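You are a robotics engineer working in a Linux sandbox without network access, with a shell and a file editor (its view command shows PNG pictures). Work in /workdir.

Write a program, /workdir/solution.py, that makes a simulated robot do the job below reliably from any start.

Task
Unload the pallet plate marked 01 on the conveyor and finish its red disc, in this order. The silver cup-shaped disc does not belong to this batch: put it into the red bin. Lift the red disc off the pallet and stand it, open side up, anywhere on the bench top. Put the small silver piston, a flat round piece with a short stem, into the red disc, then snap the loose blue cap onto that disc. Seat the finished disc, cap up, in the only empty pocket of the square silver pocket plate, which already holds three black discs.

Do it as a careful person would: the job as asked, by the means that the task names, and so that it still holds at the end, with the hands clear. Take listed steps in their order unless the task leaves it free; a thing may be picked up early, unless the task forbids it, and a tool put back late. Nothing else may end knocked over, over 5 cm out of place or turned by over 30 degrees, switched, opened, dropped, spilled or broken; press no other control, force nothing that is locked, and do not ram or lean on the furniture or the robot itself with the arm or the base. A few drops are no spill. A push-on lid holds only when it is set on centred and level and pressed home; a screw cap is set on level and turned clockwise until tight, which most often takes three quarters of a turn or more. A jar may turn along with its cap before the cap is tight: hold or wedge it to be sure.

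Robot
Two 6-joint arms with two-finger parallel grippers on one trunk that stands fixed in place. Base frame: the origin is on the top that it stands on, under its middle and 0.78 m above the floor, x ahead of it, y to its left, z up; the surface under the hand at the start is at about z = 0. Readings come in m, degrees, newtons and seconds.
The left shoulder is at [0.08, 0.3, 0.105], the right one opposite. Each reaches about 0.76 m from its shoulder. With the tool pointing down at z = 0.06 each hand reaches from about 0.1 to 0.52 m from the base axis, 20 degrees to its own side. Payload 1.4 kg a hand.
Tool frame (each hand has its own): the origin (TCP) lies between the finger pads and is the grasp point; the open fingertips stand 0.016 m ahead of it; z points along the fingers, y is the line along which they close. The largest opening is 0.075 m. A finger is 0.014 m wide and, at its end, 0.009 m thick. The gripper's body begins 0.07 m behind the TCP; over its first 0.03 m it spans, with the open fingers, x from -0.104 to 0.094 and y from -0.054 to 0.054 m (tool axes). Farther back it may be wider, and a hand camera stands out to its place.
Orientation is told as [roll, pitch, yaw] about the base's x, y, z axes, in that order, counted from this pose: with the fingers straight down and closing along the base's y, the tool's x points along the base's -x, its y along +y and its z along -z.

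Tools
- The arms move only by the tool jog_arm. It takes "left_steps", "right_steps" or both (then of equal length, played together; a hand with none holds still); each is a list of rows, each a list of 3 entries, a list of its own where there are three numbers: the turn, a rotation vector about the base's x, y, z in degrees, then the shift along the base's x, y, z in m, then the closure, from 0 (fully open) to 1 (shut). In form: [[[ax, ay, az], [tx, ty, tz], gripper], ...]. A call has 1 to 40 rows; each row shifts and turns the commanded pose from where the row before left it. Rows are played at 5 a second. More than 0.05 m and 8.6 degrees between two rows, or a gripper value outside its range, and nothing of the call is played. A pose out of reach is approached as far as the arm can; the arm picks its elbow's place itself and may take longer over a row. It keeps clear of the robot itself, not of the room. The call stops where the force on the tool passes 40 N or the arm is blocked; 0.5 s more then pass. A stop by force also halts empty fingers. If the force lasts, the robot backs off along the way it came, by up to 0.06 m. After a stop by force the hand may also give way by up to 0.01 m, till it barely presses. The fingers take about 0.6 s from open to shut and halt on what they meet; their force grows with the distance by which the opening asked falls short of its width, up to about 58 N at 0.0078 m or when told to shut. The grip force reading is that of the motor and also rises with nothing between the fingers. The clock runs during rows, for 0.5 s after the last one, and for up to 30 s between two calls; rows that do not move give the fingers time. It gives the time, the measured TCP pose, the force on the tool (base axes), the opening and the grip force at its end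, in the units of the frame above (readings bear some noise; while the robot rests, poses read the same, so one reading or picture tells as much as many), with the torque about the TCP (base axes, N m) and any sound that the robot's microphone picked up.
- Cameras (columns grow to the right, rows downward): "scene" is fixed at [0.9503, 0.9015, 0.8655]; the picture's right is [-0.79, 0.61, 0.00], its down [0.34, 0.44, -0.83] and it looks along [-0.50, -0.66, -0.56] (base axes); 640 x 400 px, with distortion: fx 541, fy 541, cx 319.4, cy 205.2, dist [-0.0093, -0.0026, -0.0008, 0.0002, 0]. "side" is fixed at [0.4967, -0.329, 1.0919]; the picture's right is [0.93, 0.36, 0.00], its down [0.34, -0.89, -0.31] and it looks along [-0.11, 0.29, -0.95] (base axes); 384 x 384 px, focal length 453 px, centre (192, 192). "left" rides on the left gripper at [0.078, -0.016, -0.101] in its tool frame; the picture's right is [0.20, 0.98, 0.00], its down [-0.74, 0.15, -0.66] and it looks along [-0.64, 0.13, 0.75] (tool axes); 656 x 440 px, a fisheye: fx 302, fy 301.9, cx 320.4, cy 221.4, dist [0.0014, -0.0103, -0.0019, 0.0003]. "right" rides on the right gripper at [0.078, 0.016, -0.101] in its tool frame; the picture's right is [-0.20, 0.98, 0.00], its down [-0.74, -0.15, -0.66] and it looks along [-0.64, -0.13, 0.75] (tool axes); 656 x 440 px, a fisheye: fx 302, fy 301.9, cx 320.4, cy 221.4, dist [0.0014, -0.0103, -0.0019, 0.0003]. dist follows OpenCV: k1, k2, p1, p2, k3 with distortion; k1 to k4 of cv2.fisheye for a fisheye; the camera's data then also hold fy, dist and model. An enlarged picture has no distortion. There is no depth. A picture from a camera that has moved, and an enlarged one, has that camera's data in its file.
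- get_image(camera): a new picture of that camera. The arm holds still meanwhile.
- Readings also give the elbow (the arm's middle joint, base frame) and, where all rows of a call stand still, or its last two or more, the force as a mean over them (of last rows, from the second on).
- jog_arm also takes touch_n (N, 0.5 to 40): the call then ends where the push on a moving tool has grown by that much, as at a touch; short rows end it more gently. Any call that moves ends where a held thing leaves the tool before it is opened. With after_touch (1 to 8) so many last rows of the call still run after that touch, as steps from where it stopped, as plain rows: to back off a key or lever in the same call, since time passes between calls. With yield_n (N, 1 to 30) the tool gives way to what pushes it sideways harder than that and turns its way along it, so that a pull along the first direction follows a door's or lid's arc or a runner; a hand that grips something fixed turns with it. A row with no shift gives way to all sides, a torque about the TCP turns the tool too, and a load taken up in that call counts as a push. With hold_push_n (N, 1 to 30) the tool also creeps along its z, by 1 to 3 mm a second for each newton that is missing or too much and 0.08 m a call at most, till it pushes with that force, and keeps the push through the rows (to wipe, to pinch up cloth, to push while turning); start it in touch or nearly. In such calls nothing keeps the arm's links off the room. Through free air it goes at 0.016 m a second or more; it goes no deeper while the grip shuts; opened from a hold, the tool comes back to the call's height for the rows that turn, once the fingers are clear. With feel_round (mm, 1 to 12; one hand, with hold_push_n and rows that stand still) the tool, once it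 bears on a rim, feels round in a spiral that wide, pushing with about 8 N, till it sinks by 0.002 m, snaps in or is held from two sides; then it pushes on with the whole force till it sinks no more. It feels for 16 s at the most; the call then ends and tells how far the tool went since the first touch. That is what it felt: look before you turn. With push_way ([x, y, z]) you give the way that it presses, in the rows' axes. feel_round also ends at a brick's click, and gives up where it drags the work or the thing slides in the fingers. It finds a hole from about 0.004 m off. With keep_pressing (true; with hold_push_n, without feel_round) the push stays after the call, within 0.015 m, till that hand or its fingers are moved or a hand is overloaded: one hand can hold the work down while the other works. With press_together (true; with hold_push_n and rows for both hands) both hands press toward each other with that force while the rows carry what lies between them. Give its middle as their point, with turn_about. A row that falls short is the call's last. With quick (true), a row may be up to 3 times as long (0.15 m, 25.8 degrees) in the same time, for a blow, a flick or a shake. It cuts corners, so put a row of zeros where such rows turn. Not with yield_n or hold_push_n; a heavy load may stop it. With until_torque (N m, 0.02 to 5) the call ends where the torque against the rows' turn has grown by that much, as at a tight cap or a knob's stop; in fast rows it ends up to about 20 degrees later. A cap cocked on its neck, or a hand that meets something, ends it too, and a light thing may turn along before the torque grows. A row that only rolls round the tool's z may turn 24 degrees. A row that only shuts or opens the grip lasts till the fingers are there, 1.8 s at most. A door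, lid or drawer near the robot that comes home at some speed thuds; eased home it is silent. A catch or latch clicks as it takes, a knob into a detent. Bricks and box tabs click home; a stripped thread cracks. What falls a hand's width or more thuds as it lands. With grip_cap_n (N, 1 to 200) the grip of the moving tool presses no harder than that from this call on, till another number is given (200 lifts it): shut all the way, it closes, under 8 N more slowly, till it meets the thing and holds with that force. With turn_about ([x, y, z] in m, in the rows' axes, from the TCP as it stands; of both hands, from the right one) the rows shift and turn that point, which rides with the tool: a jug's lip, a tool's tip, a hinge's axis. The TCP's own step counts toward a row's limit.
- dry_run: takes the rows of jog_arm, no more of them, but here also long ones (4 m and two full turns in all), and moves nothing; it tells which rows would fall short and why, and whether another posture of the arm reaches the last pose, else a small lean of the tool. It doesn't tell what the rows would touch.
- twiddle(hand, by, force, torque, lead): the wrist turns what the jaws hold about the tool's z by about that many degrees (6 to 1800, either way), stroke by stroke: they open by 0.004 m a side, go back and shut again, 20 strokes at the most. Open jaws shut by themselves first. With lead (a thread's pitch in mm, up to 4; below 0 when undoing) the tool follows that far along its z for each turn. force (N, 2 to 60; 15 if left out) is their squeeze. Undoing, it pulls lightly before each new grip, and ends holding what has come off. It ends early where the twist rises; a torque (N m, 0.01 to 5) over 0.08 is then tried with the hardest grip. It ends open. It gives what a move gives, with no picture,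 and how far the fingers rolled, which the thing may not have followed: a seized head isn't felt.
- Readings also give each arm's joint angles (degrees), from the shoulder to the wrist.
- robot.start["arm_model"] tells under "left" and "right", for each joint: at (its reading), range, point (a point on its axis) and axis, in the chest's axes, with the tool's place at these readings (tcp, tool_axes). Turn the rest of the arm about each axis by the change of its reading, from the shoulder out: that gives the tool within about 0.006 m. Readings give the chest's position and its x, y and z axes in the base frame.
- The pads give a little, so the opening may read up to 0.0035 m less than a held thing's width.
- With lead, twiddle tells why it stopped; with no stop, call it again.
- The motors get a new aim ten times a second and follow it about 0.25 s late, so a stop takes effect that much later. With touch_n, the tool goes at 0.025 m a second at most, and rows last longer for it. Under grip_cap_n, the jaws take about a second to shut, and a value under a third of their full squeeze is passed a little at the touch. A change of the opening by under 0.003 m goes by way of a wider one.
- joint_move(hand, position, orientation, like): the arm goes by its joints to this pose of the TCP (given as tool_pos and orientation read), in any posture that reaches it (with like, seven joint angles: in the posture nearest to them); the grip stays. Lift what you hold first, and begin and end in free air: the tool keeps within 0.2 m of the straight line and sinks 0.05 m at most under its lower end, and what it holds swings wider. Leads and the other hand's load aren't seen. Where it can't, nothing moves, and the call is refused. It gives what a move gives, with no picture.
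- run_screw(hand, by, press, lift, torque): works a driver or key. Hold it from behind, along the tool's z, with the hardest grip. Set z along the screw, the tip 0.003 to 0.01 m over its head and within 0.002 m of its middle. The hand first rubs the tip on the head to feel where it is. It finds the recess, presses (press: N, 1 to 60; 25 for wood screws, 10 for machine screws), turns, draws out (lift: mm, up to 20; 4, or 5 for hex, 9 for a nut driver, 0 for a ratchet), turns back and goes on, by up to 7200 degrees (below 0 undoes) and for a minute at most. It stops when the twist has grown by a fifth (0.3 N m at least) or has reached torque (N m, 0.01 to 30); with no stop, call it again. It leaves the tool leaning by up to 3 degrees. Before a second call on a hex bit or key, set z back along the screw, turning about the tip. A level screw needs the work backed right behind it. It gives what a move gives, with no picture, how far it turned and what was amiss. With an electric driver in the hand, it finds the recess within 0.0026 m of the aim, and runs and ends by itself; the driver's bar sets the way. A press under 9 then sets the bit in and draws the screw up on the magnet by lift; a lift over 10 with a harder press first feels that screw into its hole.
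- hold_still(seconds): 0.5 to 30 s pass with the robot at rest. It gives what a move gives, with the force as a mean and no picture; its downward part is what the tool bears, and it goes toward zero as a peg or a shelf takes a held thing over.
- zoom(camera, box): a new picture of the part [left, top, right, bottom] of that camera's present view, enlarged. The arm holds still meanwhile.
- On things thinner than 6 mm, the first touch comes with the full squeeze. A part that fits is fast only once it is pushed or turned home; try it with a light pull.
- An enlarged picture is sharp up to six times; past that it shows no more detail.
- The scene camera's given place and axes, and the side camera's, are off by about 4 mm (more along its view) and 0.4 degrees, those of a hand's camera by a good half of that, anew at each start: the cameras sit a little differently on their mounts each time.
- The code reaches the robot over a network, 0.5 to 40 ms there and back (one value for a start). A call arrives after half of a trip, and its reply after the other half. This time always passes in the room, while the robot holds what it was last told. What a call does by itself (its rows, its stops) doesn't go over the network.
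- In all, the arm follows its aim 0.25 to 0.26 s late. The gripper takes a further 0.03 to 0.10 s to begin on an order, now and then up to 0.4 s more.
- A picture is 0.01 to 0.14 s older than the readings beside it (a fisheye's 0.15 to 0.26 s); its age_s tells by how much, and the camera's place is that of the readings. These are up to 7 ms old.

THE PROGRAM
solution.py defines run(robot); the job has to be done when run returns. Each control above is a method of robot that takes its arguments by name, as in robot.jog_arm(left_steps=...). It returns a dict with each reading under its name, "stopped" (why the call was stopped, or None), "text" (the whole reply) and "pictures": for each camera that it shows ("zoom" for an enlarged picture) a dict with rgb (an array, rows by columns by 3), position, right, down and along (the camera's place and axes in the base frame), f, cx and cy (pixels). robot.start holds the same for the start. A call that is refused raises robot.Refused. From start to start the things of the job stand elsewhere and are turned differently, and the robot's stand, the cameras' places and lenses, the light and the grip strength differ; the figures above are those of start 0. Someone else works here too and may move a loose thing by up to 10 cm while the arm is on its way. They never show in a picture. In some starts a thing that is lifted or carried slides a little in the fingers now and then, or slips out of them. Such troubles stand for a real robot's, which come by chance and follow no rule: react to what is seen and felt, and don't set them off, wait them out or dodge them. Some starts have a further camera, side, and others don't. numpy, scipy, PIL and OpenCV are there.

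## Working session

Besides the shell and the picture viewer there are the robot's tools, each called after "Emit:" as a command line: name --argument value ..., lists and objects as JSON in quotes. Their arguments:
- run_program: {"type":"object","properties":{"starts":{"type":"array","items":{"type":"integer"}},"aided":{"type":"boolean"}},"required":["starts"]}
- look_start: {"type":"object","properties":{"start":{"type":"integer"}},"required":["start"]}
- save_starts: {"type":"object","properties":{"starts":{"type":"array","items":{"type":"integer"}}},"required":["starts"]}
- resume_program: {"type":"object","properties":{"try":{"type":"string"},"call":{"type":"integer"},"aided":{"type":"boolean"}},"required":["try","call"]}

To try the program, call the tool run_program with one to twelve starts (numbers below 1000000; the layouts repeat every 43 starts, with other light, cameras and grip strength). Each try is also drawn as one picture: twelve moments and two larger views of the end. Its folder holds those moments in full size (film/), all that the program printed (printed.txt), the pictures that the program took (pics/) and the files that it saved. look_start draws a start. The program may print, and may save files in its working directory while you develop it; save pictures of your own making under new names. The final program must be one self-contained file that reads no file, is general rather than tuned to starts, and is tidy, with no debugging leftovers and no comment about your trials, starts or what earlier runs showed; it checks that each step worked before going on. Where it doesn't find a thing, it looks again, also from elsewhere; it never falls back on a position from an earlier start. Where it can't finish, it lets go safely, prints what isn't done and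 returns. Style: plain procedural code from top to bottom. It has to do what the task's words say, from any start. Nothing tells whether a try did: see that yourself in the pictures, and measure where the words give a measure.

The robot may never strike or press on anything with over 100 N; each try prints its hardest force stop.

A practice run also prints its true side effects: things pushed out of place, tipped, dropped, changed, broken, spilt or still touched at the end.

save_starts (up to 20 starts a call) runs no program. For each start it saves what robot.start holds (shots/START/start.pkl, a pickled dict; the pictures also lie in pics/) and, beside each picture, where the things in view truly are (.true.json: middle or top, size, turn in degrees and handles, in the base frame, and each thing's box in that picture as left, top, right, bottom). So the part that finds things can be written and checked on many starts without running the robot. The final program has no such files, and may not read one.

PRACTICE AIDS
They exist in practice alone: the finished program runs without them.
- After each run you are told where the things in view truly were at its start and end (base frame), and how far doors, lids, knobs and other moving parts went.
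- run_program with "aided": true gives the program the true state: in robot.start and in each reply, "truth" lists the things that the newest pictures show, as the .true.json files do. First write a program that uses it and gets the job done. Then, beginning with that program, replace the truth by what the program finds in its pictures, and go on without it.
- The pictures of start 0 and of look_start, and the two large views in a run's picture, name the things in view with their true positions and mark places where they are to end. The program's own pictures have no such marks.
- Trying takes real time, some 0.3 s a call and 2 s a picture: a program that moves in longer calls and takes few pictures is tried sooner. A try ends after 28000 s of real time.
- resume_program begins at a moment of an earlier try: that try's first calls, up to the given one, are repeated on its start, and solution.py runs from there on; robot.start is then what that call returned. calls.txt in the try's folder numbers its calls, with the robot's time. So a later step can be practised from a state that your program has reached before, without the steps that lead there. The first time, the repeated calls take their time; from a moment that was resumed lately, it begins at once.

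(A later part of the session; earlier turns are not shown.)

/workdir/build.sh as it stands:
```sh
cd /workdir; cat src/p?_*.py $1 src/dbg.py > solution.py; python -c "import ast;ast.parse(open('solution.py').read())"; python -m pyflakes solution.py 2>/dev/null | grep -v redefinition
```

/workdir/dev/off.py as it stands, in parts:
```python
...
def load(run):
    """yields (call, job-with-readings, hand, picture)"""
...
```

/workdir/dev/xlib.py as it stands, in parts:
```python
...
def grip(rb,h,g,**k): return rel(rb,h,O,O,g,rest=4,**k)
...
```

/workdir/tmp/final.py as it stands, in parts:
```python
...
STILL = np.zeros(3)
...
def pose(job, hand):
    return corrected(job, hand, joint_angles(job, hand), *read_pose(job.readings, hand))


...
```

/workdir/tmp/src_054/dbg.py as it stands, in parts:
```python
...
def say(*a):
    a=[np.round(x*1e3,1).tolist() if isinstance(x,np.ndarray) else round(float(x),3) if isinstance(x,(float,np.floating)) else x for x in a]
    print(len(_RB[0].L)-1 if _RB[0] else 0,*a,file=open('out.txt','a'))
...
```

```bash
cd /workdir; python dev/sum.py 059 | sed -E 's/(blk )+/blk+ /g'; grep -H "Not done" runs/059*/printed.txt
```

```text
059_start1008 12:DISCARD 46:STAND down 71:INSERT tip8 113:STOP(the force on the tool passed i) 121:SNAP cap7.3T 158:SEAT pk[-0.0,1.6,0.9]3.713 | 198 calls 410s
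059_start1009 18:DISCARD 52:STAND down 75:INSERT tip9 127:SNAP cap6.4F pressT 171:SEAT pk[-0.1,-0.5,4.1]4.5 | 209 calls 419s
059_start1010 13:DISCARD 44:STAND down 69:INSERT tip8 119:SNAP cap6.7T 162:SEAT pk[1.5,2.6,0.9]3.611 | 200 calls 413s
059_start1011 10:DISCARD 35:risk1.0 43:STAND down 67:INSERT tip9 119:SNAP cap4.5F centre pressT 183:SEAT pk[0.6,-1.8,1.2]4.5 | 226 calls 435s
059_start1012 13:DISCARD 39:risk1.0 47:STAND down 71:INSERT tip7 116:SNAP cap5.1T 165:SEAT pk[3.1,-2.4,1.0]4.5 | 205 calls 409s
059_start1013 11:DISCARD 44:STAND down 69:INSERT tip8 122:SNAP cap5.5F centre pressT 185:SEAT pk[3.0,-1.9,2.1]3.591 | 224 calls 446s
059_start1014 13:DISCARD 39:risk1.0 47:STAND 61:thud 62:LOST-red 62:STAND 71:INSERT 81:BUMP-piston 83:INSERT 90:risk0.8 down tip8 169:SNAP down cap5.4F pressT 246:SEAT pk[-2.1,2.6,4.7]4.265 | 285 calls 528s
059_start1015 13:DISCARD 46:STAND down 70:INSERT tip9 122:SNAP cap6.9F centre pressT 180:SEAT pk[-1.7,-0.8,4.0]4.5 | 217 calls 424s
059_start1016 11:DISCARD 42:STAND down 65:INSERT tip8 116:SNAP 118:risk2.2 130:risk1.5 blk+ cap6.9F pressT 172:SEAT pk[3.2,0.8,1.2]4.181 | 208 calls 417s
059_start1017 12:DISCARD 35:thud 38:risk0.9 38:LOST-silver 38:DISCARD 69:LOST-silver 69:DISCARD 73:STAND down 100:INSERT tip21 REGRIP down 161:INSERT tip9 217:SNAP cap7.2F pressT 262:SEAT pk[1.4,-2.0,0.3]4.235 | 299 calls 584s
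059_start1018 13:DISCARD 45:STAND down 70:INSERT tip9 123:SNAP 125:risk1.1 cap6.4F pressT 175:SEAT pk[1.1,-1.2,2.4]4.5 | 221 calls 446s
059_start1019 10:DISCARD 42:STAND down 66:INSERT tip8 113:SNAP cap4.9F pressT 163:SEAT pk[0.8,-1.3,0.6]4.484 | 200 calls 398s
```

```bash
cd /workdir && awk '$1>=100 && $1<=121' runs/059_start1008/out.txt | grep -v "TRUE\|  ->" | cut -c1-230; python - <<'EOF'
import pickle
L,EX=pickle.load(open('runs/059_start1008/log.pkl','rb'))
for n in range(108,117):
    name,k,r=L[n]; h='left' if 'left_steps' in k else 'right'
    if name=='jog_arm': print(n,h,len(k[h+'_steps']),[round(sum(s[1][i] for s in k[h+'_steps'])*1e3,1) for i in range(3)],round(k[h+'_steps'][0][2],2),{a:b for a,b in k.items() if 'steps' not in a},r[h+'_tool_pos'],r[h+'_force'],r[h+'_gripper_width'],r[h+'_finger_force'])
EOF
echo; awk '$1>=54 && $1<=73 || $1>=112 && $1<=161' runs/059_start1017/out.txt | grep -v "TRUE\|  ->" | cut -c1-200
```

```text
111 levelled [-6.8, -12.3, -4.0] 0.0
112 tip_piston_in sunk 8.189
113       # stopped in row 1 (right hand): the force on the tool passed its limit at 40 N (the readings are from after the stop); the commanded pose is now the measured one
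114 opened 0.0
117 plan right 15 [0] 0.068 0.068 
119 confirm right red disc [215.9, 0.2, -0.2] [(0.29, [223.0, 23.0, -33.0])]
120    fit r red disc 0.932 [211.9, 6.5, 0.3] ax [-0.5, -1.1] d [-11.3, -16.9, 33.2]
121 plan right 15 [0] 0.068 0.068 
121 inside 0.814 0.743 -0.006
121 ===== snap_cap
108 right 1 [-0.9, -1.8, -0.3] 1.0 {'turn_about': [-0.003715690884292161, -0.005533621788430603, -0.024738491655546133]} [0.2265, 0.0018, 0.0536] [-1.4, -2.6, 0.0] 0.0064 53.1
109 right 1 [-0.9, -1.8, 0.1] 1.0 {'turn_about': [-0.004356088560681565, -0.006664715587842003, -0.024350326000600116]} [0.2266, 0.0016, 0.0535] [-1.7, -3.6, -1.8] 0.0064 53.3
110 right 1 [-0.9, -1.8, -0.5] 1.0 {'turn_about': [-0.004965053327286223, -0.007870975507052964, -0.02386920083772949]} [0.225, 0.0011, 0.0526] [-1.7, -4.5, -2.2] 0.0064 52.8
111 right 1 [-0.5, -0.9, -0.3] 1.0 {'turn_about': [-0.005525026751387163, -0.008894676564411794, -0.0233826206196566]} [0.2256, 0.001, 0.0515] [-2.2, -2.8, -0.9] 0.0064 53.2
112 right 6 [0.1, 0.2, -5.0] 1.0 {'touch_n': 6} [0.225, 0.0007, 0.0473] [-0.4, 0.4, 1.9] 0.0064 53.8
113 right 5 [0.0, 0.0, 0.0] 0.85 {} [0.2249, 0.0008, 0.0479] [0.5, 1.0, 1.6] 0.0117 0.1
114 right 5 [0.0, 0.0, 0.0] 1.0 {} [0.2262, 0.0005, 0.0477] [-1.8, -2.5, 0.2] 0.0 18.2
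115 right 6 [-0.3, -0.6, 28.1] 1.0 {} [0.2263, 0.0003, 0.0741] [0.7, 0.2, -2.3] 0.0 18.6
116 right 4 [-1.9, -3.5, 39.0] 1.0 {} [0.2248, -0.0038, 0.1123] [-0.3, -0.2, -1.7] 0.0 18.8

54 confirm right silver disc [432.5, -169.3, -0.8] [(0.76, [436.0, -159.0, 0.0])]
55    fit r silver disc 0.884 [432.7, -163.4, -1.7] ax [0.1, 1.1] d [-3.5, -4.6, -1.7]
55    silver [-0.34, -0.01, 0.01]
56 plan right 10 [15] 0.209 0.179 
59    fit r silver disc 0.891 [431.1, -165.3, 0.7] ax [0.5, 0.8] d [-0.6, -1.6, 0.9]
59    silver [-0.19, -0.0, 0.01]
63 gripped silver disc 0.039 [4.3, 0.0, 27.9]
66 plan right 15 [0] 0.083 0.083 
67       # stopped in row 6 (right hand): the held thing left the tool; the commanded pose is now the measured one
68 confirm right bin [394.5, -277.4, 0.0] [(0.9, [387.0, -287.0, 0.0])]
69 plan right 10 [0] 0.474 0.444 
69 LOST silver disc 0.011
69 ===== discard_silver_disc
70 plan right 15 [0] 0.104 0.104 
72 confirm right bin [386.8, -287.4, 0.0] [(0.92, [388.0, -289.0, 0.0])]
73 plan right 15 [0] 0.509 0.509 
73    filled 542.265
73 ===== stand_red_disc
113       # stopped in row 19 (left hand): the force on the tool changed by as much as was asked; the commanded pose now lies on the row's line, as far along as the tool got
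113 touch at -2.164
118 gripped piston 0.006 [8.9, 0.0, 24.9]
121 plan left 30 [0] 0.17 0.08 
123 confirm left red disc [237.8, -59.1, 0.4] [(0.98, [240.0, -60.0, -1.0])]
124    fit l red disc 0.985 [239.1, -58.2, 1.9] ax [-0.1, 0.2] d [-0.9, 2.0, 2.5]
126    fit l held piston 0.864 [238.4, -56.9, 53.3] ax [-9.6, 21.0] d [-2.0, 1.4, 4.0]
126    fit l red disc 0.841 [238.0, -58.5, -0.9] ax [1.5, -1.5] d [-0.9, -0.9, -1.4]
126 line up [0.6, 2.5, 53.2] lean 23.959
141 levelled [8.3, -12.7, -0.5] 7.204
142       # stopped in row 10 (left hand): the force on the tool changed by as much as was asked; the commanded pose now lies on the row's line, as far along as the tool got
142 tip_piston_in sunk 20.719
144 opened 0.006
148    fit l held piston 0.909 [243.9, -65.8, 50.4] ax [-9.7, 17.2] d [3.6, -5.4, 1.9]
148    fit l red disc 0.076 [213.2, -3.1, 28.9] ax [-7.1, -13.3] d [-27.8, 57.1, 28.9]
150 spot [232.0, 40.0, 0.0]
153 spot [364.0, 160.0, 0.0]
155    fit l held piston 0.833 [353.9, 162.6, 79.8] ax [1.3, -0.7] d [-1.7, 0.6, -3.0]
157       # stopped in row 21 (left hand): the force on the tool changed by as much as was asked; the commanded pose now lies on the row's line, as far along as the tool got
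157 set down [370.0, 158.1, -3.2]
160    fit l piston 0.795 [369.5, 157.8, -0.9] ax [0.8, -1.1] d [5.5, -2.2, -0.9]
161 ===== insert_piston
```

```bash
cd /workdir && python dev/sum.py 0 2>/dev/null | grep -o "LOST-[a-z]*" | sort | uniq -c; python dev/sum.py 0 | grep -E "LOST-(cap|piston)" | sed -E 's/(blk )+/blk+ /g' | cut -c1-330 | tail -22; ls runs | wc -l; df -h /workdir | tail -1
```

```text
      1 LOST-red
253
/dev/vda        252G  6.8G   75G   9% /Traceback (most recent call last):
  File "/workdir/dev/sum.py", line 16, in <module>
    elif 'cap sunk' in l: ev.append('cap%.1f'%float(l.split()[-2])+l.split()[-1][0])
                                              ~~~~~^^^^^^^^^^^^^^^
ValueError: could not convert string to float: 'sunk'
```

```bash
cd /workdir && for f in runs/*/out.txt; do awk -v r=$(dirname $f | cut -c6-) '/LOST/ && prev !~ /opened/ {print r, $1, $3} {prev=$0}' $f; done | awk '{c[$3]++; l[$3]=l[$3]" "$1":"$2} END{for(k in c) print k, c[k], l[k]}' | cut -c1-700; ls runs/*/out.txt | wc -l
```

```text
finished 5  034_start19:195 034_start19:224 035_start37:196 039_start64:213 050_start112:453
cap 3  041_start3:265 043_start58:146 045_start67:197
red 21  017_start28:89 020_start28:57 024_start20:79 024_start3:55 026_start32:57 030_start20:36 032_start20:32 033_start16:58 034_start23:60 035_start39:65 041_start3:85 041_start51:61 045_start69:59 049_start106:65 049_start107:62 050_start114:59 056_start67:59 057_start142:198 057_start143:93 057_start144:77 059_start1014:62
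piston 7  028_start20:204 028_start39:296 029_start20:147 034_start16:90 034_start29:93 045_start67:116 049_start107:97
silver 24  020_start3:40 022_start28:31 024_start20:33 033_start11:34 035_start35:48 041_start3:40 044_start65:31 045_start66:34 045_start67:36 048_start126:39 049_start105:36 050_start112:39 050_start119:32 054_start297:41 057_start142:33 057_start142:54 057_start142:153 057_start142:180 057_start143:48 057_start143:74 057_start144:32 057_start144:58 059_start1017:38 059_start1017:69
242
```

```bash
cd /workdir && cat > tmp/drop.py <<'EOF'


_play, _inj = play, {}
def play(job, rows, **options):
    held = job.held
    if not _inj:
        st = job.robot.start
        rng = np.random.default_rng(int(st["left_tool_pos"][2] * 1e4) * 10007 + int(st["right_tool_pos"][2] * 1e4) * 101 + int(st["right_tool_pos"][0] * 1e4))
        for name in rng.choice(["silver disc", "red disc", "piston", "cap", "finished disc"], 3, replace=False):
            _inj[str(name)] = int(rng.integers(8, 42))
        say('inject', dict(_inj))
    if held and held.hand in rows and not options and _inj.get(held.name, -1) >= 0:
        some, k = rows[held.hand], _inj[held.name]
        if k < min(len(some), 38):
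            _inj[held.name] = -1
            some = (some + [(STILL, STILL)] * 3)[:k + 3]
            steps = [[np.degrees(turn).tolist(), by.tolist(), 1.0 if i < k else 1 - (held.grip.width + 0.012) / 0.075] for i, (turn, by) in enumerate(some)]
            reply = job.robot.jog_arm(**{held.hand + "_steps": steps})
            job.readings.update(reply)
            say('DROPPED', held.name, pose(job, held.hand)[0])
            reply["stopped"] = "the held thing left the tool"
            return reply
        _inj[held.name] = max(0, k - len(some))
    return _play(job, rows, **options)
EOF
sh build.sh tmp/drop.py
```

```text
(no output)
```

Emit:
run_program --starts '[145,146,147,148,149,151,152,153]' --aided true

```text
start 145: the program ran to its end; ended at 377 s after 251 calls; force stops 0; side effects: none; picture: runs/060_start145/film.png
truly, at the start (base frame, m): disc middle [0.564, -0.065, 0.161], turned 0.0 degrees; rejects bin middle [0.371, -0.28, 0.025], turned 89.0 degrees; disc middle [0.564, 0.061, 0.161], turned 0.0 degrees; work bench top [0.225, 0.35, 0.0], turned 0.0 degrees; piston middle [0.33, 0.368, 0.008], turned -139.0 degrees; silver plate second pocket top [0.347, 0.171, 0.008], turned 0.0 degrees; conveyor stop button middle [0.432, 0.349, 0.06], slid to -0.0 (shut 0.0, open 0.004); emergency stop middle [0.49, 0.349, 0.081], slid to 0.0 (shut 0.0, open 0.008); conveyor start button middle [0.432, 0.388, 0.06], slid to -0.0 (shut 0.0, open 0.004); belt speed dial middle [0.441, 0.435, 0.064], turned to 0.0 degrees (shut -45.0, open 45.0); cap middle [0.413, 0.171, 0.031], turned 0.0 degrees; disc middle [0.413, 0.171, 0.019], turned 0.0 degrees; pocket plate middle [0.38, 0.138, 0.008], turned 0.0 degrees; destination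 switch middle [0.443, 0.503, 0.064], turned to -45.0 degrees (shut -45.0, open 45.0); disc middle [0.413, 0.105, 0.019], turned 0.0 degrees; disc middle [0.347, 0.105, 0.019], turned 0.0 degrees
truly, at the end (base frame, m): disc middle [0.37, -0.283, 0.016], turned -92.0 degrees; rejects bin middle [0.371, -0.283, 0.025], turned 90.0 degrees; disc middle [0.346, 0.172, 0.021], turned 119.0 degrees; work bench top [0.225, 0.35, 0.0], turned 0.0 degrees; piston middle [0.346, 0.173, 0.021], turned -151.0 degrees; silver plate second pocket top [0.347, 0.171, 0.008], turned 0.0 degrees; disc tray middle [0.265, 0.5, 0.008], turned 0.0 degrees; conveyor start button middle [0.432, 0.388, 0.06], slid to -0.0 (shut 0.0, open 0.004); belt speed dial middle [0.441, 0.435, 0.064], turned to 0.0 degrees (shut -45.0, open 45.0); conveyor stop button middle [0.432, 0.349, 0.06], slid to -0.0 (shut 0.0, open 0.004); destination switch middle [0.443, 0.503, 0.064], turned to -45.0 degrees (shut -45.0, open 45.0); emergency stop middle [0.49, 0.349, 0.081], slid to 0.0 (shut 0.0, open 0.008); pallet gate middle [0.471, 0.6, 0.135], slid to 0.0 (shut 0.0, open 0.024); main switch middle [0.496, 0.503, 0.064], turned to 90.0 degrees (shut 0.0, open 90.0); cap middle [0.346, 0.172, 0.033], turned 35.0 degrees; cap middle [0.413, 0.171, 0.031], turned 0.0 degrees
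truly, parts that move: conveyor stop button slides from 0 (shut) to 4 (open) mm: -0 at the start, -0 to -0 on the way, -0 at the end; emergency stop slides from 0 (shut) to 8 (open) mm: 0 at the start, 0 to 0 on the way, 0 at the end; conveyor start button slides from 0 (shut) to 4 (open) mm: -0 at the start, -0 to -0 on the way, -0 at the end; belt speed dial turns from -45 (shut) to 45 (open) degrees: 0 at the start, 0 to 0 on the way, 0 at the end; destination switch turns from -45 (shut) to 45 (open) degrees: -45 at the start, -45 to -45 on the way, -45 at the end; pallet gate slides from 0 (shut) to 24 (open) mm: 0 at the start, 0 to 0 on the way, 0 at the end; main switch turns from 0 (shut) to 90 (open) degrees: 90 at the start, 90 to 90 on the way, 90 at the end; measure button slides from 0 (shut) to 4 (open) mm: -0 at the start, -0 to -0 on the way, -0 at the end
Slipped from the fingers: silver disc
Trying again: put the silver disc into the red bin
Trying again: put the piston into the red disc

start 146: the program ran to its end; ended at 285 s after 208 calls; force stops 0; side effects: none; picture: runs/060_start146/film.png
truly, at the start (base frame, m): disc middle [0.564, -0.265, 0.161], turned 0.0 degrees; rejects bin middle [0.224, -0.336, 0.025], turned 110.0 degrees; disc middle [0.564, -0.139, 0.161], turned 0.0 degrees; work bench top [0.225, 0.15, 0.0], turned 0.0 degrees; piston middle [0.162, 0.093, 0.008], turned 163.0 degrees; silver plate second pocket top [0.347, -0.009, 0.008], turned 0.0 degrees; destination switch middle [0.443, 0.303, 0.064], turned to -45.0 degrees (shut -45.0, open 45.0); belt speed dial middle [0.441, 0.235, 0.064], turned to 0.0 degrees (shut -45.0, open 45.0); main switch middle [0.496, 0.303, 0.064],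 turned to 90.0 degrees (shut 0.0, open 90.0); pallet gate middle [0.471, 0.4, 0.135], slid to 0.0 (shut 0.0, open 0.024); conveyor start button middle [0.432, 0.188, 0.06], slid to -0.0 (shut 0.0, open 0.004); conveyor stop button middle [0.432, 0.149, 0.06], slid to -0.0 (shut 0.0, open 0.004); disc tray middle [0.265, 0.3, 0.008], turned 0.0 degrees; emergency stop middle [0.49, 0.149, 0.081], slid to 0.0 (shut 0.0, open 0.008); cap middle [0.25, -0.202, 0.004], turned 0.0 degrees; pallet plate middle [0.595, -0.202, 0.13], turned 0.0 degrees
truly, at the end (base frame, m): disc middle [0.228, -0.34, 0.016], turned 11.0 degrees; rejects bin middle [0.224, -0.336, 0.025], turned 110.0 degrees; disc middle [0.346, -0.01, 0.021], turned 36.0 degrees; work bench top [0.225, 0.15, 0.0], turned 0.0 degrees; piston middle [0.347, -0.01, 0.021], turned 126.0 degrees; silver plate second pocket top [0.347, -0.009, 0.008], turned 0.0 degrees; measure button middle [0.336, 0.51, 0.027], slid to -0.0 (shut 0.0, open 0.004); disc tray middle [0.265, 0.3, 0.008], turned 0.0 degrees; pallet gate middle [0.471, 0.4, 0.135], slid to 0.0 (shut 0.0, open 0.024); destination switch middle [0.443, 0.303, 0.064], turned to -45.0 degrees (shut -45.0, open 45.0); press ram middle [0.4, 0.7, 0.195], slid to 0.0 (shut 0.0, open 0.066); press lever middle [0.435, 0.655, 0.32], turned to -0.0 degrees (shut 0.0, open 90.0); belt speed dial middle [0.441, 0.235, 0.064], turned to 0.0 degrees (shut -45.0, open 45.0); main switch middle [0.496, 0.303, 0.064], turned to 90.0 degrees (shut 0.0, open 90.0); conveyor start button middle [0.432, 0.188, 0.06], slid to -0.0 (shut 0.0, open 0.004); conveyor stop button middle [0.432, 0.149, 0.06], slid to -0.0 (shut 0.0, open 0.004)
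truly, parts that move: destination switch turns from -45 (shut) to 45 (open) degrees: -45 at the start, -45 to -45 on the way, -45 at the end; belt speed dial turns from -45 (shut) to 45 (open) degrees: 0 at the start, 0 to 0 on the way, 0 at the end; main switch turns from 0 (shut) to 90 (open) degrees: 90 at the start, 90 to 90 on the way, 90 at the end; pallet gate slides from 0 (shut) to 24 (open) mm: 0 at the start, 0 to 0 on the way, 0 at the end; conveyor start button slides from 0 (shut) to 4 (open) mm: -0 at the start, -0 to -0 on the way, -0 at the end; conveyor stop button slides from 0 (shut) to 4 (open) mm: -0 at the start, -0 to -0 on the way, -0 at the end; emergency stop slides from 0 (shut) to 8 (open) mm: 0 at the start, 0 to 0 on the way, 0 at the end; measure button slides from 0 (shut) to 4 (open) mm: -0 at the start, -0 to -0 on the way, -0 at the end

start 147: the program ran to its end; ended at 311 s after 227 calls; force stops 0; side effects: none; picture: runs/060_start147/film.png
truly, at the start (base frame, m): disc middle [0.514, -0.015, 0.161], turned 0.0 degrees; rejects bin middle [0.445, -0.127, 0.025], turned -82.0 degrees; disc middle [0.514, 0.111, 0.161], turned 0.0 degrees; work bench top [0.175, 0.4, 0.0], turned 0.0 degrees; piston middle [0.391, 0.197, 0.008], turned -110.0 degrees; silver plate second pocket top [0.404, 0.123, 0.008], turned 0.0 degrees; emergency stop middle [0.44, 0.399, 0.081], slid to 0.0 (shut 0.0, open 0.008); conveyor stop button middle [0.382, 0.399, 0.06], slid to -0.0 (shut 0.0, open 0.004); conveyor start button middle [0.382, 0.438, 0.06], slid to -0.0 (shut 0.0, open 0.004); parts scale middle [0.538, -0.35, 0.009], turned 0.0 degrees; belt speed dial middle [0.391, 0.485, 0.064], turned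 to 0.0 degrees (shut -45.0, open 45.0); cap middle [0.47, 0.123, 0.031], turned 0.0 degrees; disc middle [0.47, 0.123, 0.019], turned 0.0 degrees; pocket plate middle [0.437, 0.09, 0.008], turned 0.0 degrees; parts scale tare button middle [0.59, -0.412, 0.019], slid to -0.0 (shut 0.0, open 0.002); destination switch middle [0.393, 0.553, 0.064], turned to -45.0 degrees (shut -45.0, open 45.0)
truly, at the end (base frame, m): disc middle [0.433, -0.133, 0.016], turned 8.0 degrees; rejects bin middle [0.445, -0.127, 0.025], turned -82.0 degrees; disc middle [0.403, 0.123, 0.021], turned -5.0 degrees; work bench top [0.175, 0.4, 0.0], turned 0.0 degrees; piston middle [0.402, 0.124, 0.021], turned -99.0 degrees; silver plate second pocket top [0.404, 0.123, 0.008], turned 0.0 degrees; conveyor start button middle [0.382, 0.438, 0.06], slid to -0.0 (shut 0.0, open 0.004); conveyor stop button middle [0.382, 0.399, 0.06], slid to -0.0 (shut 0.0, open 0.004); disc tray middle [0.215, 0.55, 0.008], turned 0.0 degrees; belt speed dial middle [0.391, 0.485, 0.064], turned to 0.0 degrees (shut -45.0, open 45.0); destination switch middle [0.393, 0.553, 0.064], turned to -45.0 degrees (shut -45.0, open 45.0); emergency stop middle [0.44, 0.399, 0.081], slid to 0.0 (shut 0.0, open 0.008); main switch middle [0.446, 0.553, 0.064], turned to 90.0 degrees (shut 0.0, open 90.0); parts scale middle [0.538, -0.35, 0.009], turned 0.0 degrees; cap middle [0.403, 0.123, 0.033], turned 30.0 degrees; parts scale tare button middle [0.59, -0.412, 0.019], slid to -0.0 (shut 0.0, open 0.002)
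truly, parts that move: emergency stop slides from 0 (shut) to 8 (open) mm: 0 at the start, 0 to 0 on the way, 0 at the end; conveyor stop button slides from 0 (shut) to 4 (open) mm: -0 at the start, -0 to -0 on the way, -0 at the end; conveyor start button slides from 0 (shut) to 4 (open) mm: -0 at the start, -0 to -0 on the way, -0 at the end; belt speed dial turns from -45 (shut) to 45 (open) degrees: 0 at the start, 0 to 0 on the way, 0 at the end; parts scale tare button slides from 0 (shut) to 2 (open) mm: -0 at the start, -0 to -0 on the way, -0 at the end; destination switch turns from -45 (shut) to 45 (open) degrees: -45 at the start, -45 to -45 on the way, -45 at the end; main switch turns from 0 (shut) to 90 (open) degrees: 90 at the start, 90 to 90 on the way, 90 at the end; pallet gate slides from 0 (shut) to 24 (open) mm: 0 at the start, 0 to 0 on the way, 0 at the end
Slipped from the fingers: cap
Trying again: snap the loose cap onto the red disc

start 148: the program ran to its end; ended at 787 s after 464 calls; force stops 0; side effects: none; picture: runs/060_start148/film.png
truly, at the start (base frame, m): disc middle [0.564, -0.065, 0.161], turned 0.0 degrees; rejects bin middle [0.37, -0.338, 0.025], turned 55.0 degrees; disc middle [0.564, 0.061, 0.161], turned 0.0 degrees; work bench top [0.225, 0.35, 0.0], turned 0.0 degrees; piston middle [0.223, 0.121, 0.008], turned 115.0 degrees; silver plate second pocket top [0.347, -0.006, 0.008], turned 0.0 degrees; conveyor stop button middle [0.432, 0.349, 0.06], slid to -0.0 (shut 0.0, open 0.004); emergency stop middle [0.49, 0.349, 0.081], slid to 0.0 (shut 0.0, open 0.008); conveyor start button middle [0.432, 0.388, 0.06], slid to -0.0 (shut 0.0, open 0.004); belt speed dial middle [0.441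, 0.435, 0.064], turned to 0.0 degrees (shut -45.0, open 45.0); cap middle [0.25, -0.199, 0.004], turned 0.0 degrees; destination switch middle [0.443, 0.503, 0.064], turned to -45.0 degrees (shut -45.0, open 45.0); main switch middle [0.496, 0.503, 0.064], turned to 90.0 degrees (shut 0.0, open 90.0); parts scale middle [0.588, -0.4, 0.009], turned 0.0 degrees; disc middle [0.413, -0.072, 0.019], turned 0.0 degrees; disc middle [0.347, -0.072, 0.019], turned 0.0 degrees
truly, at the end (base frame, m): disc middle [0.352, -0.322, 0.016], turned -47.0 degrees; rejects bin middle [0.37, -0.338, 0.025], turned 55.0 degrees; disc middle [0.238, 0.022, 0.013], turned 15.0 degrees; work bench top [0.225, 0.35, 0.0], turned 0.0 degrees; piston middle [0.239, 0.021, 0.013], turned 105.0 degrees; silver plate second pocket top [0.347, -0.006, 0.008], turned 0.0 degrees; disc tray middle [0.265, 0.5, 0.008], turned 0.0 degrees; belt speed dial middle [0.441, 0.435, 0.064], turned to 0.0 degrees (shut -45.0, open 45.0); conveyor start button middle [0.432, 0.388, 0.06], slid to -0.0 (shut 0.0, open 0.004); destination switch middle [0.443, 0.503, 0.064], turned to -45.0 degrees (shut -45.0, open 45.0); conveyor stop button middle [0.432, 0.349, 0.06], slid to -0.0 (shut 0.0, open 0.004); pallet gate middle [0.471, 0.6, 0.135], slid to 0.0 (shut 0.0, open 0.024); emergency stop middle [0.49, 0.349, 0.081], slid to 0.0 (shut 0.0, open 0.008); main switch middle [0.496, 0.503, 0.064], turned to 90.0 degrees (shut 0.0, open 90.0); parts scale middle [0.588, -0.4, 0.009], turned 0.0 degrees; disc middle [0.347, -0.072, 0.019], turned 0.0 degrees
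truly, parts that move: conveyor stop button slides from 0 (shut) to 4 (open) mm: -0 at the start, -0 to -0 on the way, -0 at the end; emergency stop slides from 0 (shut) to 8 (open) mm: 0 at the start, 0 to 0 on the way, 0 at the end; conveyor start button slides from 0 (shut) to 4 (open) mm: -0 at the start, -0 to -0 on the way, -0 at the end; belt speed dial turns from -45 (shut) to 45 (open) degrees: 0 at the start, 0 to 0 on the way, 0 at the end; destination switch turns from -45 (shut) to 45 (open) degrees: -45 at the start, -45 to -45 on the way, -45 at the end; main switch turns from 0 (shut) to 90 (open) degrees: 90 at the start, 90 to 90 on the way, 90 at the end; pallet gate slides from 0 (shut) to 24 (open) mm: 0 at the start, 0 to 0 on the way, 0 at the end; measure button slides from 0 (shut) to 4 (open) mm: -0 at the start, -0 to -0 on the way, -0 at the end
Slipped from the fingers: cap
Trying again: snap the loose cap onto the red disc
Trying again: snap the loose cap onto the red disc
Trying again: snap the loose cap onto the red disc
Trying again: snap the loose cap onto the red disc
Trying again: snap the loose cap onto the red disc
Not done: snap the loose cap onto the red disc
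Not done: seat the finished disc in the empty pocket

start 149: the program ran to its end; ended at 389 s after 256 calls; force stops 0; side effects: none; picture: runs/060_start149/film.png
truly, at the start (base frame, m): disc middle [0.564, -0.065, 0.161], turned 0.0 degrees; rejects bin middle [0.28, -0.295, 0.025], turned -26.0 degrees; disc middle [0.564, 0.061, 0.161], turned 0.0 degrees; work bench top [0.225, 0.35, 0.0], turned 0.0 degrees; piston middle [0.116, 0.122, 0.008], turned 100.0 degrees; silver plate second pocket top [0.213, 0.073, 0.008], turned 0.0 degrees; conveyor stop button middle [0.432, 0.349, 0.06], slid to -0.0 (shut 0.0, open 0.004); emergency stop middle [0.49, 0.349, 0.081], slid to 0.0 (shut 0.0, open 0.008); conveyor start button middle [0.432, 0.388, 0.06], slid to -0.0 (shut 0.0, open 0.004); belt speed dial middle [0.441, 0.435, 0.064], turned to 0.0 degrees (shut -45.0, open 45.0); destination switch middle [0.443, 0.503, 0.064], turned to -45.0 degrees (shut -45.0, open 45.0); main switch middle [0.496, 0.503, 0.064], turned to 90.0 degrees (shut 0.0, open 90.0); parts scale middle [0.588, -0.4, 0.009], turned 0.0 degrees; cap middle [0.279, 0.073, 0.031], turned 0.0 degrees; disc tray middle [0.265, 0.5, 0.008], turned 0.0 degrees; disc middle [0.279, 0.073, 0.019], turned 0.0 degrees
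truly, at the end (base frame, m): disc middle [0.345, -0.272, 0.016], turned -6.0 degrees; rejects bin middle [0.345, -0.271, 0.025], turned -22.0 degrees; disc middle [0.211, 0.074, 0.021], turned -6.0 degrees; work bench top [0.225, 0.35, 0.0], turned 0.0 degrees; piston middle [0.211, 0.074, 0.021], turned 114.0 degrees; silver plate second pocket top [0.213, 0.073, 0.008], turned 0.0 degrees; disc tray middle [0.265, 0.5, 0.008], turned 0.0 degrees; belt speed dial middle [0.441, 0.435, 0.064], turned to 0.0 degrees (shut -45.0, open 45.0); conveyor start button middle [0.432, 0.388, 0.06], slid to -0.0 (shut 0.0, open 0.004); destination switch middle [0.443, 0.503, 0.064], turned to -45.0 degrees (shut -45.0, open 45.0); conveyor stop button middle [0.432, 0.349, 0.06], slid to -0.0 (shut 0.0, open 0.004); pallet gate middle [0.471, 0.6, 0.135], slid to 0.0 (shut 0.0, open 0.024); emergency stop middle [0.49, 0.349, 0.081], slid to 0.0 (shut 0.0, open 0.008); main switch middle [0.496, 0.503, 0.064], turned to 90.0 degrees (shut 0.0, open 90.0); cap middle [0.211, 0.074, 0.033], turned 25.0 degrees; cap middle [0.279, 0.073, 0.031], turned 0.0 degrees
truly, parts that move: conveyor stop button slides from 0 (shut) to 4 (open) mm: -0 at the start, -0 to -0 on the way, -0 at the end; emergency stop slides from 0 (shut) to 8 (open) mm: 0 at the start, 0 to 0 on the way, 0 at the end; conveyor start button slides from 0 (shut) to 4 (open) mm: -0 at the start, -0 to -0 on the way, -0 at the end; belt speed dial turns from -45 (shut) to 45 (open) degrees: 0 at the start, 0 to 0 on the way, 0 at the end; destination switch turns from -45 (shut) to 45 (open) degrees: -45 at the start, -45 to -45 on the way, -45 at the end; main switch turns from 0 (shut) to 90 (open) degrees: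 90 at the start, 90 to 90 on the way, 90 at the end; measure button slides from 0 (shut) to 4 (open) mm: -0 at the start, -0 to -0 on the way, -0 at the end; pallet gate slides from 0 (shut) to 24 (open) mm: 0 at the start, 0 to 0 on the way, 0 at the end
Slipped from the fingers: silver disc
Trying again: put the silver disc into the red bin
Slipped from the fingers: piston
Trying again: put the piston into the red disc

start 151: the program ran to its end; ended at 343 s after 247 calls; force stops 0; side effects: none; picture: runs/060_start151/film.png
truly, at the start (base frame, m): disc middle [0.564, -0.065, 0.161], turned 0.0 degrees; rejects bin middle [0.365, -0.276, 0.025], turned 64.0 degrees; disc middle [0.564, 0.061, 0.161], turned 0.0 degrees; work bench top [0.225, 0.35, 0.0], turned 0.0 degrees; piston middle [0.204, 0.166, 0.008], turned -62.0 degrees; silver plate second pocket top [0.385, 0.073, 0.008], turned 0.0 degrees; conveyor stop button middle [0.432, 0.349, 0.06], slid to -0.0 (shut 0.0, open 0.004); emergency stop middle [0.49, 0.349, 0.081], slid to 0.0 (shut 0.0, open 0.008); conveyor start button middle [0.432, 0.388, 0.06], slid to -0.0 (shut 0.0, open 0.004); belt speed dial middle [0.441, 0.435, 0.064], turned to 0.0 degrees (shut -45.0, open 45.0); destination switch middle [0.443, 0.503, 0.064], turned to -45.0 degrees (shut -45.0, open 45.0); main switch middle [0.496, 0.503, 0.064], turned to 90.0 degrees (shut 0.0, open 90.0); cap middle [0.288, -0.12, 0.004], turned 0.0 degrees; parts scale middle [0.588, -0.4, 0.009], turned 0.0 degrees; cap middle [0.451, 0.073, 0.031], turned 0.0 degrees; disc middle [0.451, 0.073, 0.019], turned 0.0 degrees
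truly, at the end (base frame, m): disc middle [0.36, -0.274, 0.016], turned 13.0 degrees; rejects bin middle [0.364, -0.275, 0.025], turned 64.0 degrees; disc middle [0.384, 0.074, 0.021], turned 38.0 degrees; work bench top [0.225, 0.35, 0.0], turned 0.0 degrees; piston middle [0.384, 0.074, 0.021], turned -25.0 degrees; silver plate second pocket top [0.385, 0.073, 0.008], turned 0.0 degrees; disc tray middle [0.265, 0.5, 0.008], turned 0.0 degrees; belt speed dial middle [0.441, 0.435, 0.064], turned to 0.0 degrees (shut -45.0, open 45.0); conveyor start button middle [0.432, 0.388, 0.06], slid to -0.0 (shut 0.0, open 0.004); destination switch middle [0.443, 0.503, 0.064], turned to -45.0 degrees (shut -45.0, open 45.0); conveyor stop button middle [0.432, 0.349, 0.06], slid to -0.0 (shut 0.0, open 0.004); pallet gate middle [0.471, 0.6, 0.135], slid to 0.0 (shut 0.0, open 0.024); emergency stop middle [0.49, 0.349, 0.081], slid to 0.0 (shut 0.0, open 0.008); main switch middle [0.496, 0.503, 0.064], turned to 90.0 degrees (shut 0.0, open 90.0); measure button middle [0.336, 0.71, 0.027], slid to -0.0 (shut 0.0, open 0.004); parts scale middle [0.588, -0.4, 0.009], turned 0.0 degrees
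truly, parts that move: conveyor stop button slides from 0 (shut) to 4 (open) mm: -0 at the start, -0 to -0 on the way, -0 at the end; emergency stop slides from 0 (shut) to 8 (open) mm: 0 at the start, 0 to 0 on the way, 0 at the end; conveyor start button slides from 0 (shut) to 4 (open) mm: -0 at the start, -0 to -0 on the way, -0 at the end; belt speed dial turns from -45 (shut) to 45 (open) degrees: 0 at the start, 0 to 0 on the way, 0 at the end; destination switch turns from -45 (shut) to 45 (open) degrees: -45 at the start, -45 to -45 on the way, -45 at the end; main switch turns from 0 (shut) to 90 (open) degrees: 90 at the start, 90 to 90 on the way, 90 at the end; pallet gate slides from 0 (shut) to 24 (open) mm: 0 at the start, 0 to 0 on the way, 0 at the end; measure button slides from 0 (shut) to 4 (open) mm: -0 at the start, -0 to -0 on the way, -0 at the end
Trying again: put the piston into the red disc
Slipped from the fingers: finished disc
Trying again: seat the finished disc in the empty pocket

start 152: the program ran to its end; ended at 327 s after 249 calls; force stops 0; side effects: none; picture: runs/060_start152/film.png
truly, at the start (base frame, m): disc middle [0.564, -0.015, 0.161], turned 0.0 degrees; rejects bin middle [0.334, -0.395, 0.025], turned -111.0 degrees; disc middle [0.564, 0.111, 0.161], turned 0.0 degrees; work bench top [0.225, 0.4, 0.0], turned 0.0 degrees; piston middle [0.377, 0.104, 0.008], turned -96.0 degrees; silver plate second pocket top [0.347, 0.026, 0.008], turned 0.0 degrees; conveyor stop button middle [0.432, 0.399, 0.06], slid to -0.0 (shut 0.0, open 0.004); emergency stop middle [0.49, 0.399, 0.081], slid to 0.0 (shut 0.0, open 0.008); conveyor start button middle [0.432, 0.438, 0.06], slid to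 -0.0 (shut 0.0, open 0.004); belt speed dial middle [0.441, 0.485, 0.064], turned to 0.0 degrees (shut -45.0, open 45.0); parts scale middle [0.588, -0.35, 0.009], turned 0.0 degrees; cap middle [0.25, -0.167, 0.004], turned 0.0 degrees; destination switch middle [0.443, 0.553, 0.064], turned to -45.0 degrees (shut -45.0, open 45.0); disc middle [0.413, -0.04, 0.019], turned 0.0 degrees; main switch middle [0.496, 0.553, 0.064], turned to 90.0 degrees (shut 0.0, open 90.0); disc middle [0.347, -0.04, 0.019], turned 0.0 degrees
truly, at the end (base frame, m): disc middle [0.308, -0.407, 0.016], turned -40.0 degrees; rejects bin middle [0.334, -0.395, 0.025], turned -111.0 degrees; disc middle [0.346, 0.027, 0.021], turned -30.0 degrees; work bench top [0.225, 0.4, 0.0], turned 0.0 degrees; piston middle [0.346, 0.027, 0.021], turned -120.0 degrees; silver plate second pocket top [0.347, 0.026, 0.008], turned 0.0 degrees; disc tray middle [0.265, 0.55, 0.008], turned 0.0 degrees; conveyor start button middle [0.432, 0.438, 0.06], slid to -0.0 (shut 0.0, open 0.004); conveyor stop button middle [0.432, 0.399, 0.06], slid to -0.0 (shut 0.0, open 0.004); belt speed dial middle [0.441, 0.485, 0.064], turned to 0.0 degrees (shut -45.0, open 45.0); destination switch middle [0.443, 0.553, 0.064], turned to -45.0 degrees (shut -45.0, open 45.0); emergency stop middle [0.49, 0.399, 0.081], slid to 0.0 (shut 0.0, open 0.008); main switch middle [0.496, 0.553, 0.064], turned to 90.0 degrees (shut 0.0, open 90.0); pallet gate middle [0.471, 0.65, 0.135], slid to 0.0 (shut 0.0, open 0.024); parts scale middle [0.588, -0.35, 0.009], turned 0.0 degrees; disc middle [0.347, -0.04, 0.019], turned 0.0 degrees
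truly, parts that move: conveyor stop button slides from 0 (shut) to 4 (open) mm: -0 at the start, -0 to -0 on the way, -0 at the end; emergency stop slides from 0 (shut) to 8 (open) mm: 0 at the start, 0 to 0 on the way, 0 at the end; conveyor start button slides from 0 (shut) to 4 (open) mm: -0 at the start, -0 to -0 on the way, -0 at the end; belt speed dial turns from -45 (shut) to 45 (open) degrees: 0 at the start, 0 to 0 on the way, 0 at the end; destination switch turns from -45 (shut) to 45 (open) degrees: -45 at the start, -45 to -45 on the way, -45 at the end; main switch turns from 0 (shut) to 90 (open) degrees: 90 at the start, 90 to 90 on the way, 90 at the end; parts scale tare button slides from 0 (shut) to 2 (open) mm: -0 at the start, -0 to -0 on the way, -0 at the end; pallet gate slides from 0 (shut) to 24 (open) mm: 0 at the start, 0 to 0 on the way, 0 at the end
Slipped from the fingers: silver disc
Trying again: put the silver disc into the red bin
Trying again: put the piston into the red disc
Slipped from the fingers: piston
Trying again: put the piston into the red disc

start 153: the program ran to its end; ended at 554 s after 308 calls; force stops 0; side effects: none; picture: runs/060_start153/film.png
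truly, at the start (base frame, m): disc middle [0.564, -0.065, 0.161], turned 0.0 degrees; rejects bin middle [0.343, -0.265, 0.025], turned -52.0 degrees; disc middle [0.564, 0.061, 0.161], turned 0.0 degrees; work bench top [0.225, 0.35, 0.0], turned 0.0 degrees; piston middle [0.301, 0.234, 0.008], turned -63.0 degrees; silver plate second pocket top [0.463, 0.073, 0.008], turned 0.0 degrees; conveyor stop button middle [0.432, 0.349, 0.06], slid to -0.0 (shut 0.0, open 0.004); emergency stop middle [0.49, 0.349, 0.081], slid to 0.0 (shut 0.0, open 0.008); conveyor start button middle [0.432, 0.388, 0.06], slid to -0.0 (shut 0.0, open 0.004); belt speed dial middle [0.441, 0.435, 0.064], turned to 0.0 degrees (shut -45.0, open 45.0); destination switch middle [0.443, 0.503, 0.064], turned to -45.0 degrees (shut -45.0, open 45.0); cap middle [0.366, -0.12, 0.004], turned 0.0 degrees; main switch middle [0.496, 0.503, 0.064], turned to 90.0 degrees (shut 0.0, open 90.0); parts scale middle [0.588, -0.4, 0.009], turned 0.0 degrees; disc tray middle [0.265, 0.5, 0.008], turned 0.0 degrees; cap middle [0.529, 0.073, 0.031], turned 0.0 degrees
truly, at the end (base frame, m): disc middle [0.341, -0.268, 0.016], turned -72.0 degrees; rejects bin middle [0.343, -0.265, 0.025], turned -52.0 degrees; disc middle [0.462, 0.073, 0.021], turned 65.0 degrees; work bench top [0.225, 0.35, 0.0], turned 0.0 degrees; piston middle [0.462, 0.073, 0.021], turned -164.0 degrees; silver plate second pocket top [0.463, 0.073, 0.008], turned 0.0 degrees; disc tray middle [0.265, 0.5, 0.008], turned 0.0 degrees; belt speed dial middle [0.441, 0.435, 0.064], turned to 0.0 degrees (shut -45.0, open 45.0); conveyor start button middle [0.432, 0.388, 0.06], slid to -0.0 (shut 0.0, open 0.004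); destination switch middle [0.443, 0.503, 0.064], turned to -45.0 degrees (shut -45.0, open 45.0); conveyor stop button middle [0.432, 0.349, 0.06], slid to -0.0 (shut 0.0, open 0.004); pallet gate middle [0.471, 0.6, 0.135], slid to 0.0 (shut 0.0, open 0.024); emergency stop middle [0.49, 0.349, 0.081], slid to 0.0 (shut 0.0, open 0.008); main switch middle [0.496, 0.503, 0.064], turned to 90.0 degrees (shut 0.0, open 90.0); parts scale middle [0.588, -0.4, 0.009], turned 0.0 degrees; parts scale tare button middle [0.64, -0.462, 0.019], slid to -0.0 (shut 0.0, open 0.002)
truly, parts that move: conveyor stop button slides from 0 (shut) to 4 (open) mm: -0 at the start, -0 to -0 on the way, -0 at the end; emergency stop slides from 0 (shut) to 8 (open) mm: 0 at the start, 0 to 0 on the way, 0 at the end; conveyor start button slides from 0 (shut) to 4 (open) mm: -0 at the start, -0 to -0 on the way, -0 at the end; belt speed dial turns from -45 (shut) to 45 (open) degrees: 0 at the start, 0 to 0 on the way, 0 at the end; destination switch turns from -45 (shut) to 45 (open) degrees: -45 at the start, -45 to -45 on the way, -45 at the end; main switch turns from 0 (shut) to 90 (open) degrees: 90 at the start, 90 to 90 on the way, 90 at the end; pallet gate slides from 0 (shut) to 24 (open) mm: 0 at the start, 0 to 0 on the way, 0 at the end; measure button slides from 0 (shut) to 4 (open) mm: -0 at the start, -0 to -0 on the way, -0 at the end
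Slipped from the fingers: silver disc
Trying again: put the silver disc into the red bin
Slipped from the fingers: silver disc
Slipped from the fingers: red disc
Trying again: stand the red disc on the bench
```

```bash
cd /workdir; python dev/sum.py 060 | sed -E 's/(blk )+/blk+ /g' | cut -c1-600; grep -H "Not done" runs/060*/printed.txt
```

```text
060_start145 10:DISCARD 32:thud 35:LOST-silver 35:DISCARD 70:STAND down 94:INSERT 110:BUMP-piston 112:INSERT tip8 168:SNAP cap2.5F pressT 215:SEAT pk[-1.0,1.4,4.7]4.5 | 251 calls 441s
060_start146 11:DISCARD 42:STAND down 66:INSERT tip9 119:SNAP cap4.7F pressT 171:SEAT pk[1.0,1.2,2.7]4.5 | 208 calls 336s
060_start147 11:DISCARD 43:STAND down 71:INSERT tip8 119:SNAP 140:LOST-cap 143:SNAP cap2.3F pressT 188:SEAT pk[-1.2,0.3,4.3]4.5 | 227 calls 359s
060_start148 12:DISCARD 38:risk1.0 46:STAND down 74:INSERT tip8 125:SNAP 147:thud 150:LOST-cap 150:SNAP cap7.3F pressF centre pressF centre pressF 245:SNAP pressF centre pressF centre pressF 298:SNAP pressF centre pressF centre pressF 352:SNAP pressF centre pressF centre pressF 408:SNAP pressF centre pressF centre pressF | 464 calls 671s
060_start149 15:DISCARD 38:thud 41:LOST-silver 41:DISCARD 83:STAND down 107:INSERT tip9 REGRIP 153:INSERT 158:SNAP cap4.1F pressT 218:SEAT pk[-0.8,1.5,4.7]4.5 | 256 calls 446s
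060_start151 10:DISCARD 43:STAND down 67:INSERT 77:BUMP-piston 79:INSERT blk+ tip10 130:SNAP cap6.1T 172:SEAT 197:LOST-finished 197:SEAT pk[-0.8,0.0,4.6]4.5 | 247 calls 417s
060_start152 10:DISCARD 33:thud 35:LOST-silver 35:DISCARD 39:STAND down 63:INSERT 73:BUMP-piston 75:INSERT 106:thud 108:LOST-piston 108:INSERT tip9 164:SNAP cap4.7T 210:SEAT pk[-3.5,2.0,4.2]4.5 | 249 calls 395s
060_start153 11:DISCARD 33:thud 33:LOST-silver 37:DISCARD 72:turn 81:LOST-silver 91:turn down 142:STAND 157:LOST-red 157:STAND 167:INSERT tip7 220:SNAP cap7.5T 264:SEAT pk[-0.7,2.1,2.7]4.5 | 308 calls 701s
runs/060_start148/printed.txt:Not done: snap the loose cap onto the red disc
runs/060_start148/printed.txt:Not done: seat the finished disc in the empty pocket
```

```bash
cd /workdir && ls && python dev/sum.py 060 | sed -E 's/(blk )+/blk+ /g' | grep -A12 148 | head -60
```

```text
build.sh
dev
pics
runs
shots
solution.py
src
src_028
start0
tmp
060_start148 12:DISCARD 38:risk1.0 46:STAND down 74:INSERT tip8 125:SNAP 147:thud 150:LOST-cap 150:SNAP cap7.3F pressF centre pressF centre pressF 245:SNAP pressF centre pressF centre pressF 298:SNAP pressF centre pressF centre pressF 352:SNAP pressF centre pressF centre pressF 408:SNAP pressF centre pressF centre pressF | 464 calls 671s
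060_start149 15:DISCARD 38:thud 41:LOST-silver 41:DISCARD 83:STAND down 107:INSERT tip9 REGRIP 153:INSERT 158:SNAP cap4.1F pressT 218:SEAT pk[-0.8,1.5,4.7]4.5 | 256 calls 446s
060_start151 10:DISCARD 43:STAND down 67:INSERT 77:BUMP-piston 79:INSERT blk+ tip10 130:SNAP cap6.1T 172:SEAT 197:LOST-finished 197:SEAT pk[-0.8,0.0,4.6]4.5 | 247 calls 417s
060_start152 10:DISCARD 33:thud 35:LOST-silver 35:DISCARD 39:STAND down 63:INSERT 73:BUMP-piston 75:INSERT 106:thud 108:LOST-piston 108:INSERT tip9 164:SNAP cap4.7T 210:SEAT pk[-3.5,2.0,4.2]4.5 | 249 calls 395s
060_start153 11:DISCARD 33:thud 33:LOST-silver 37:DISCARD 72:turn 81:LOST-silver 91:turn down 142:STAND 157:LOST-red 157:STAND 167:INSERT tip7 220:SNAP cap7.5T 264:SEAT pk[-0.7,2.1,2.7]4.5 | 308 calls 701s
```

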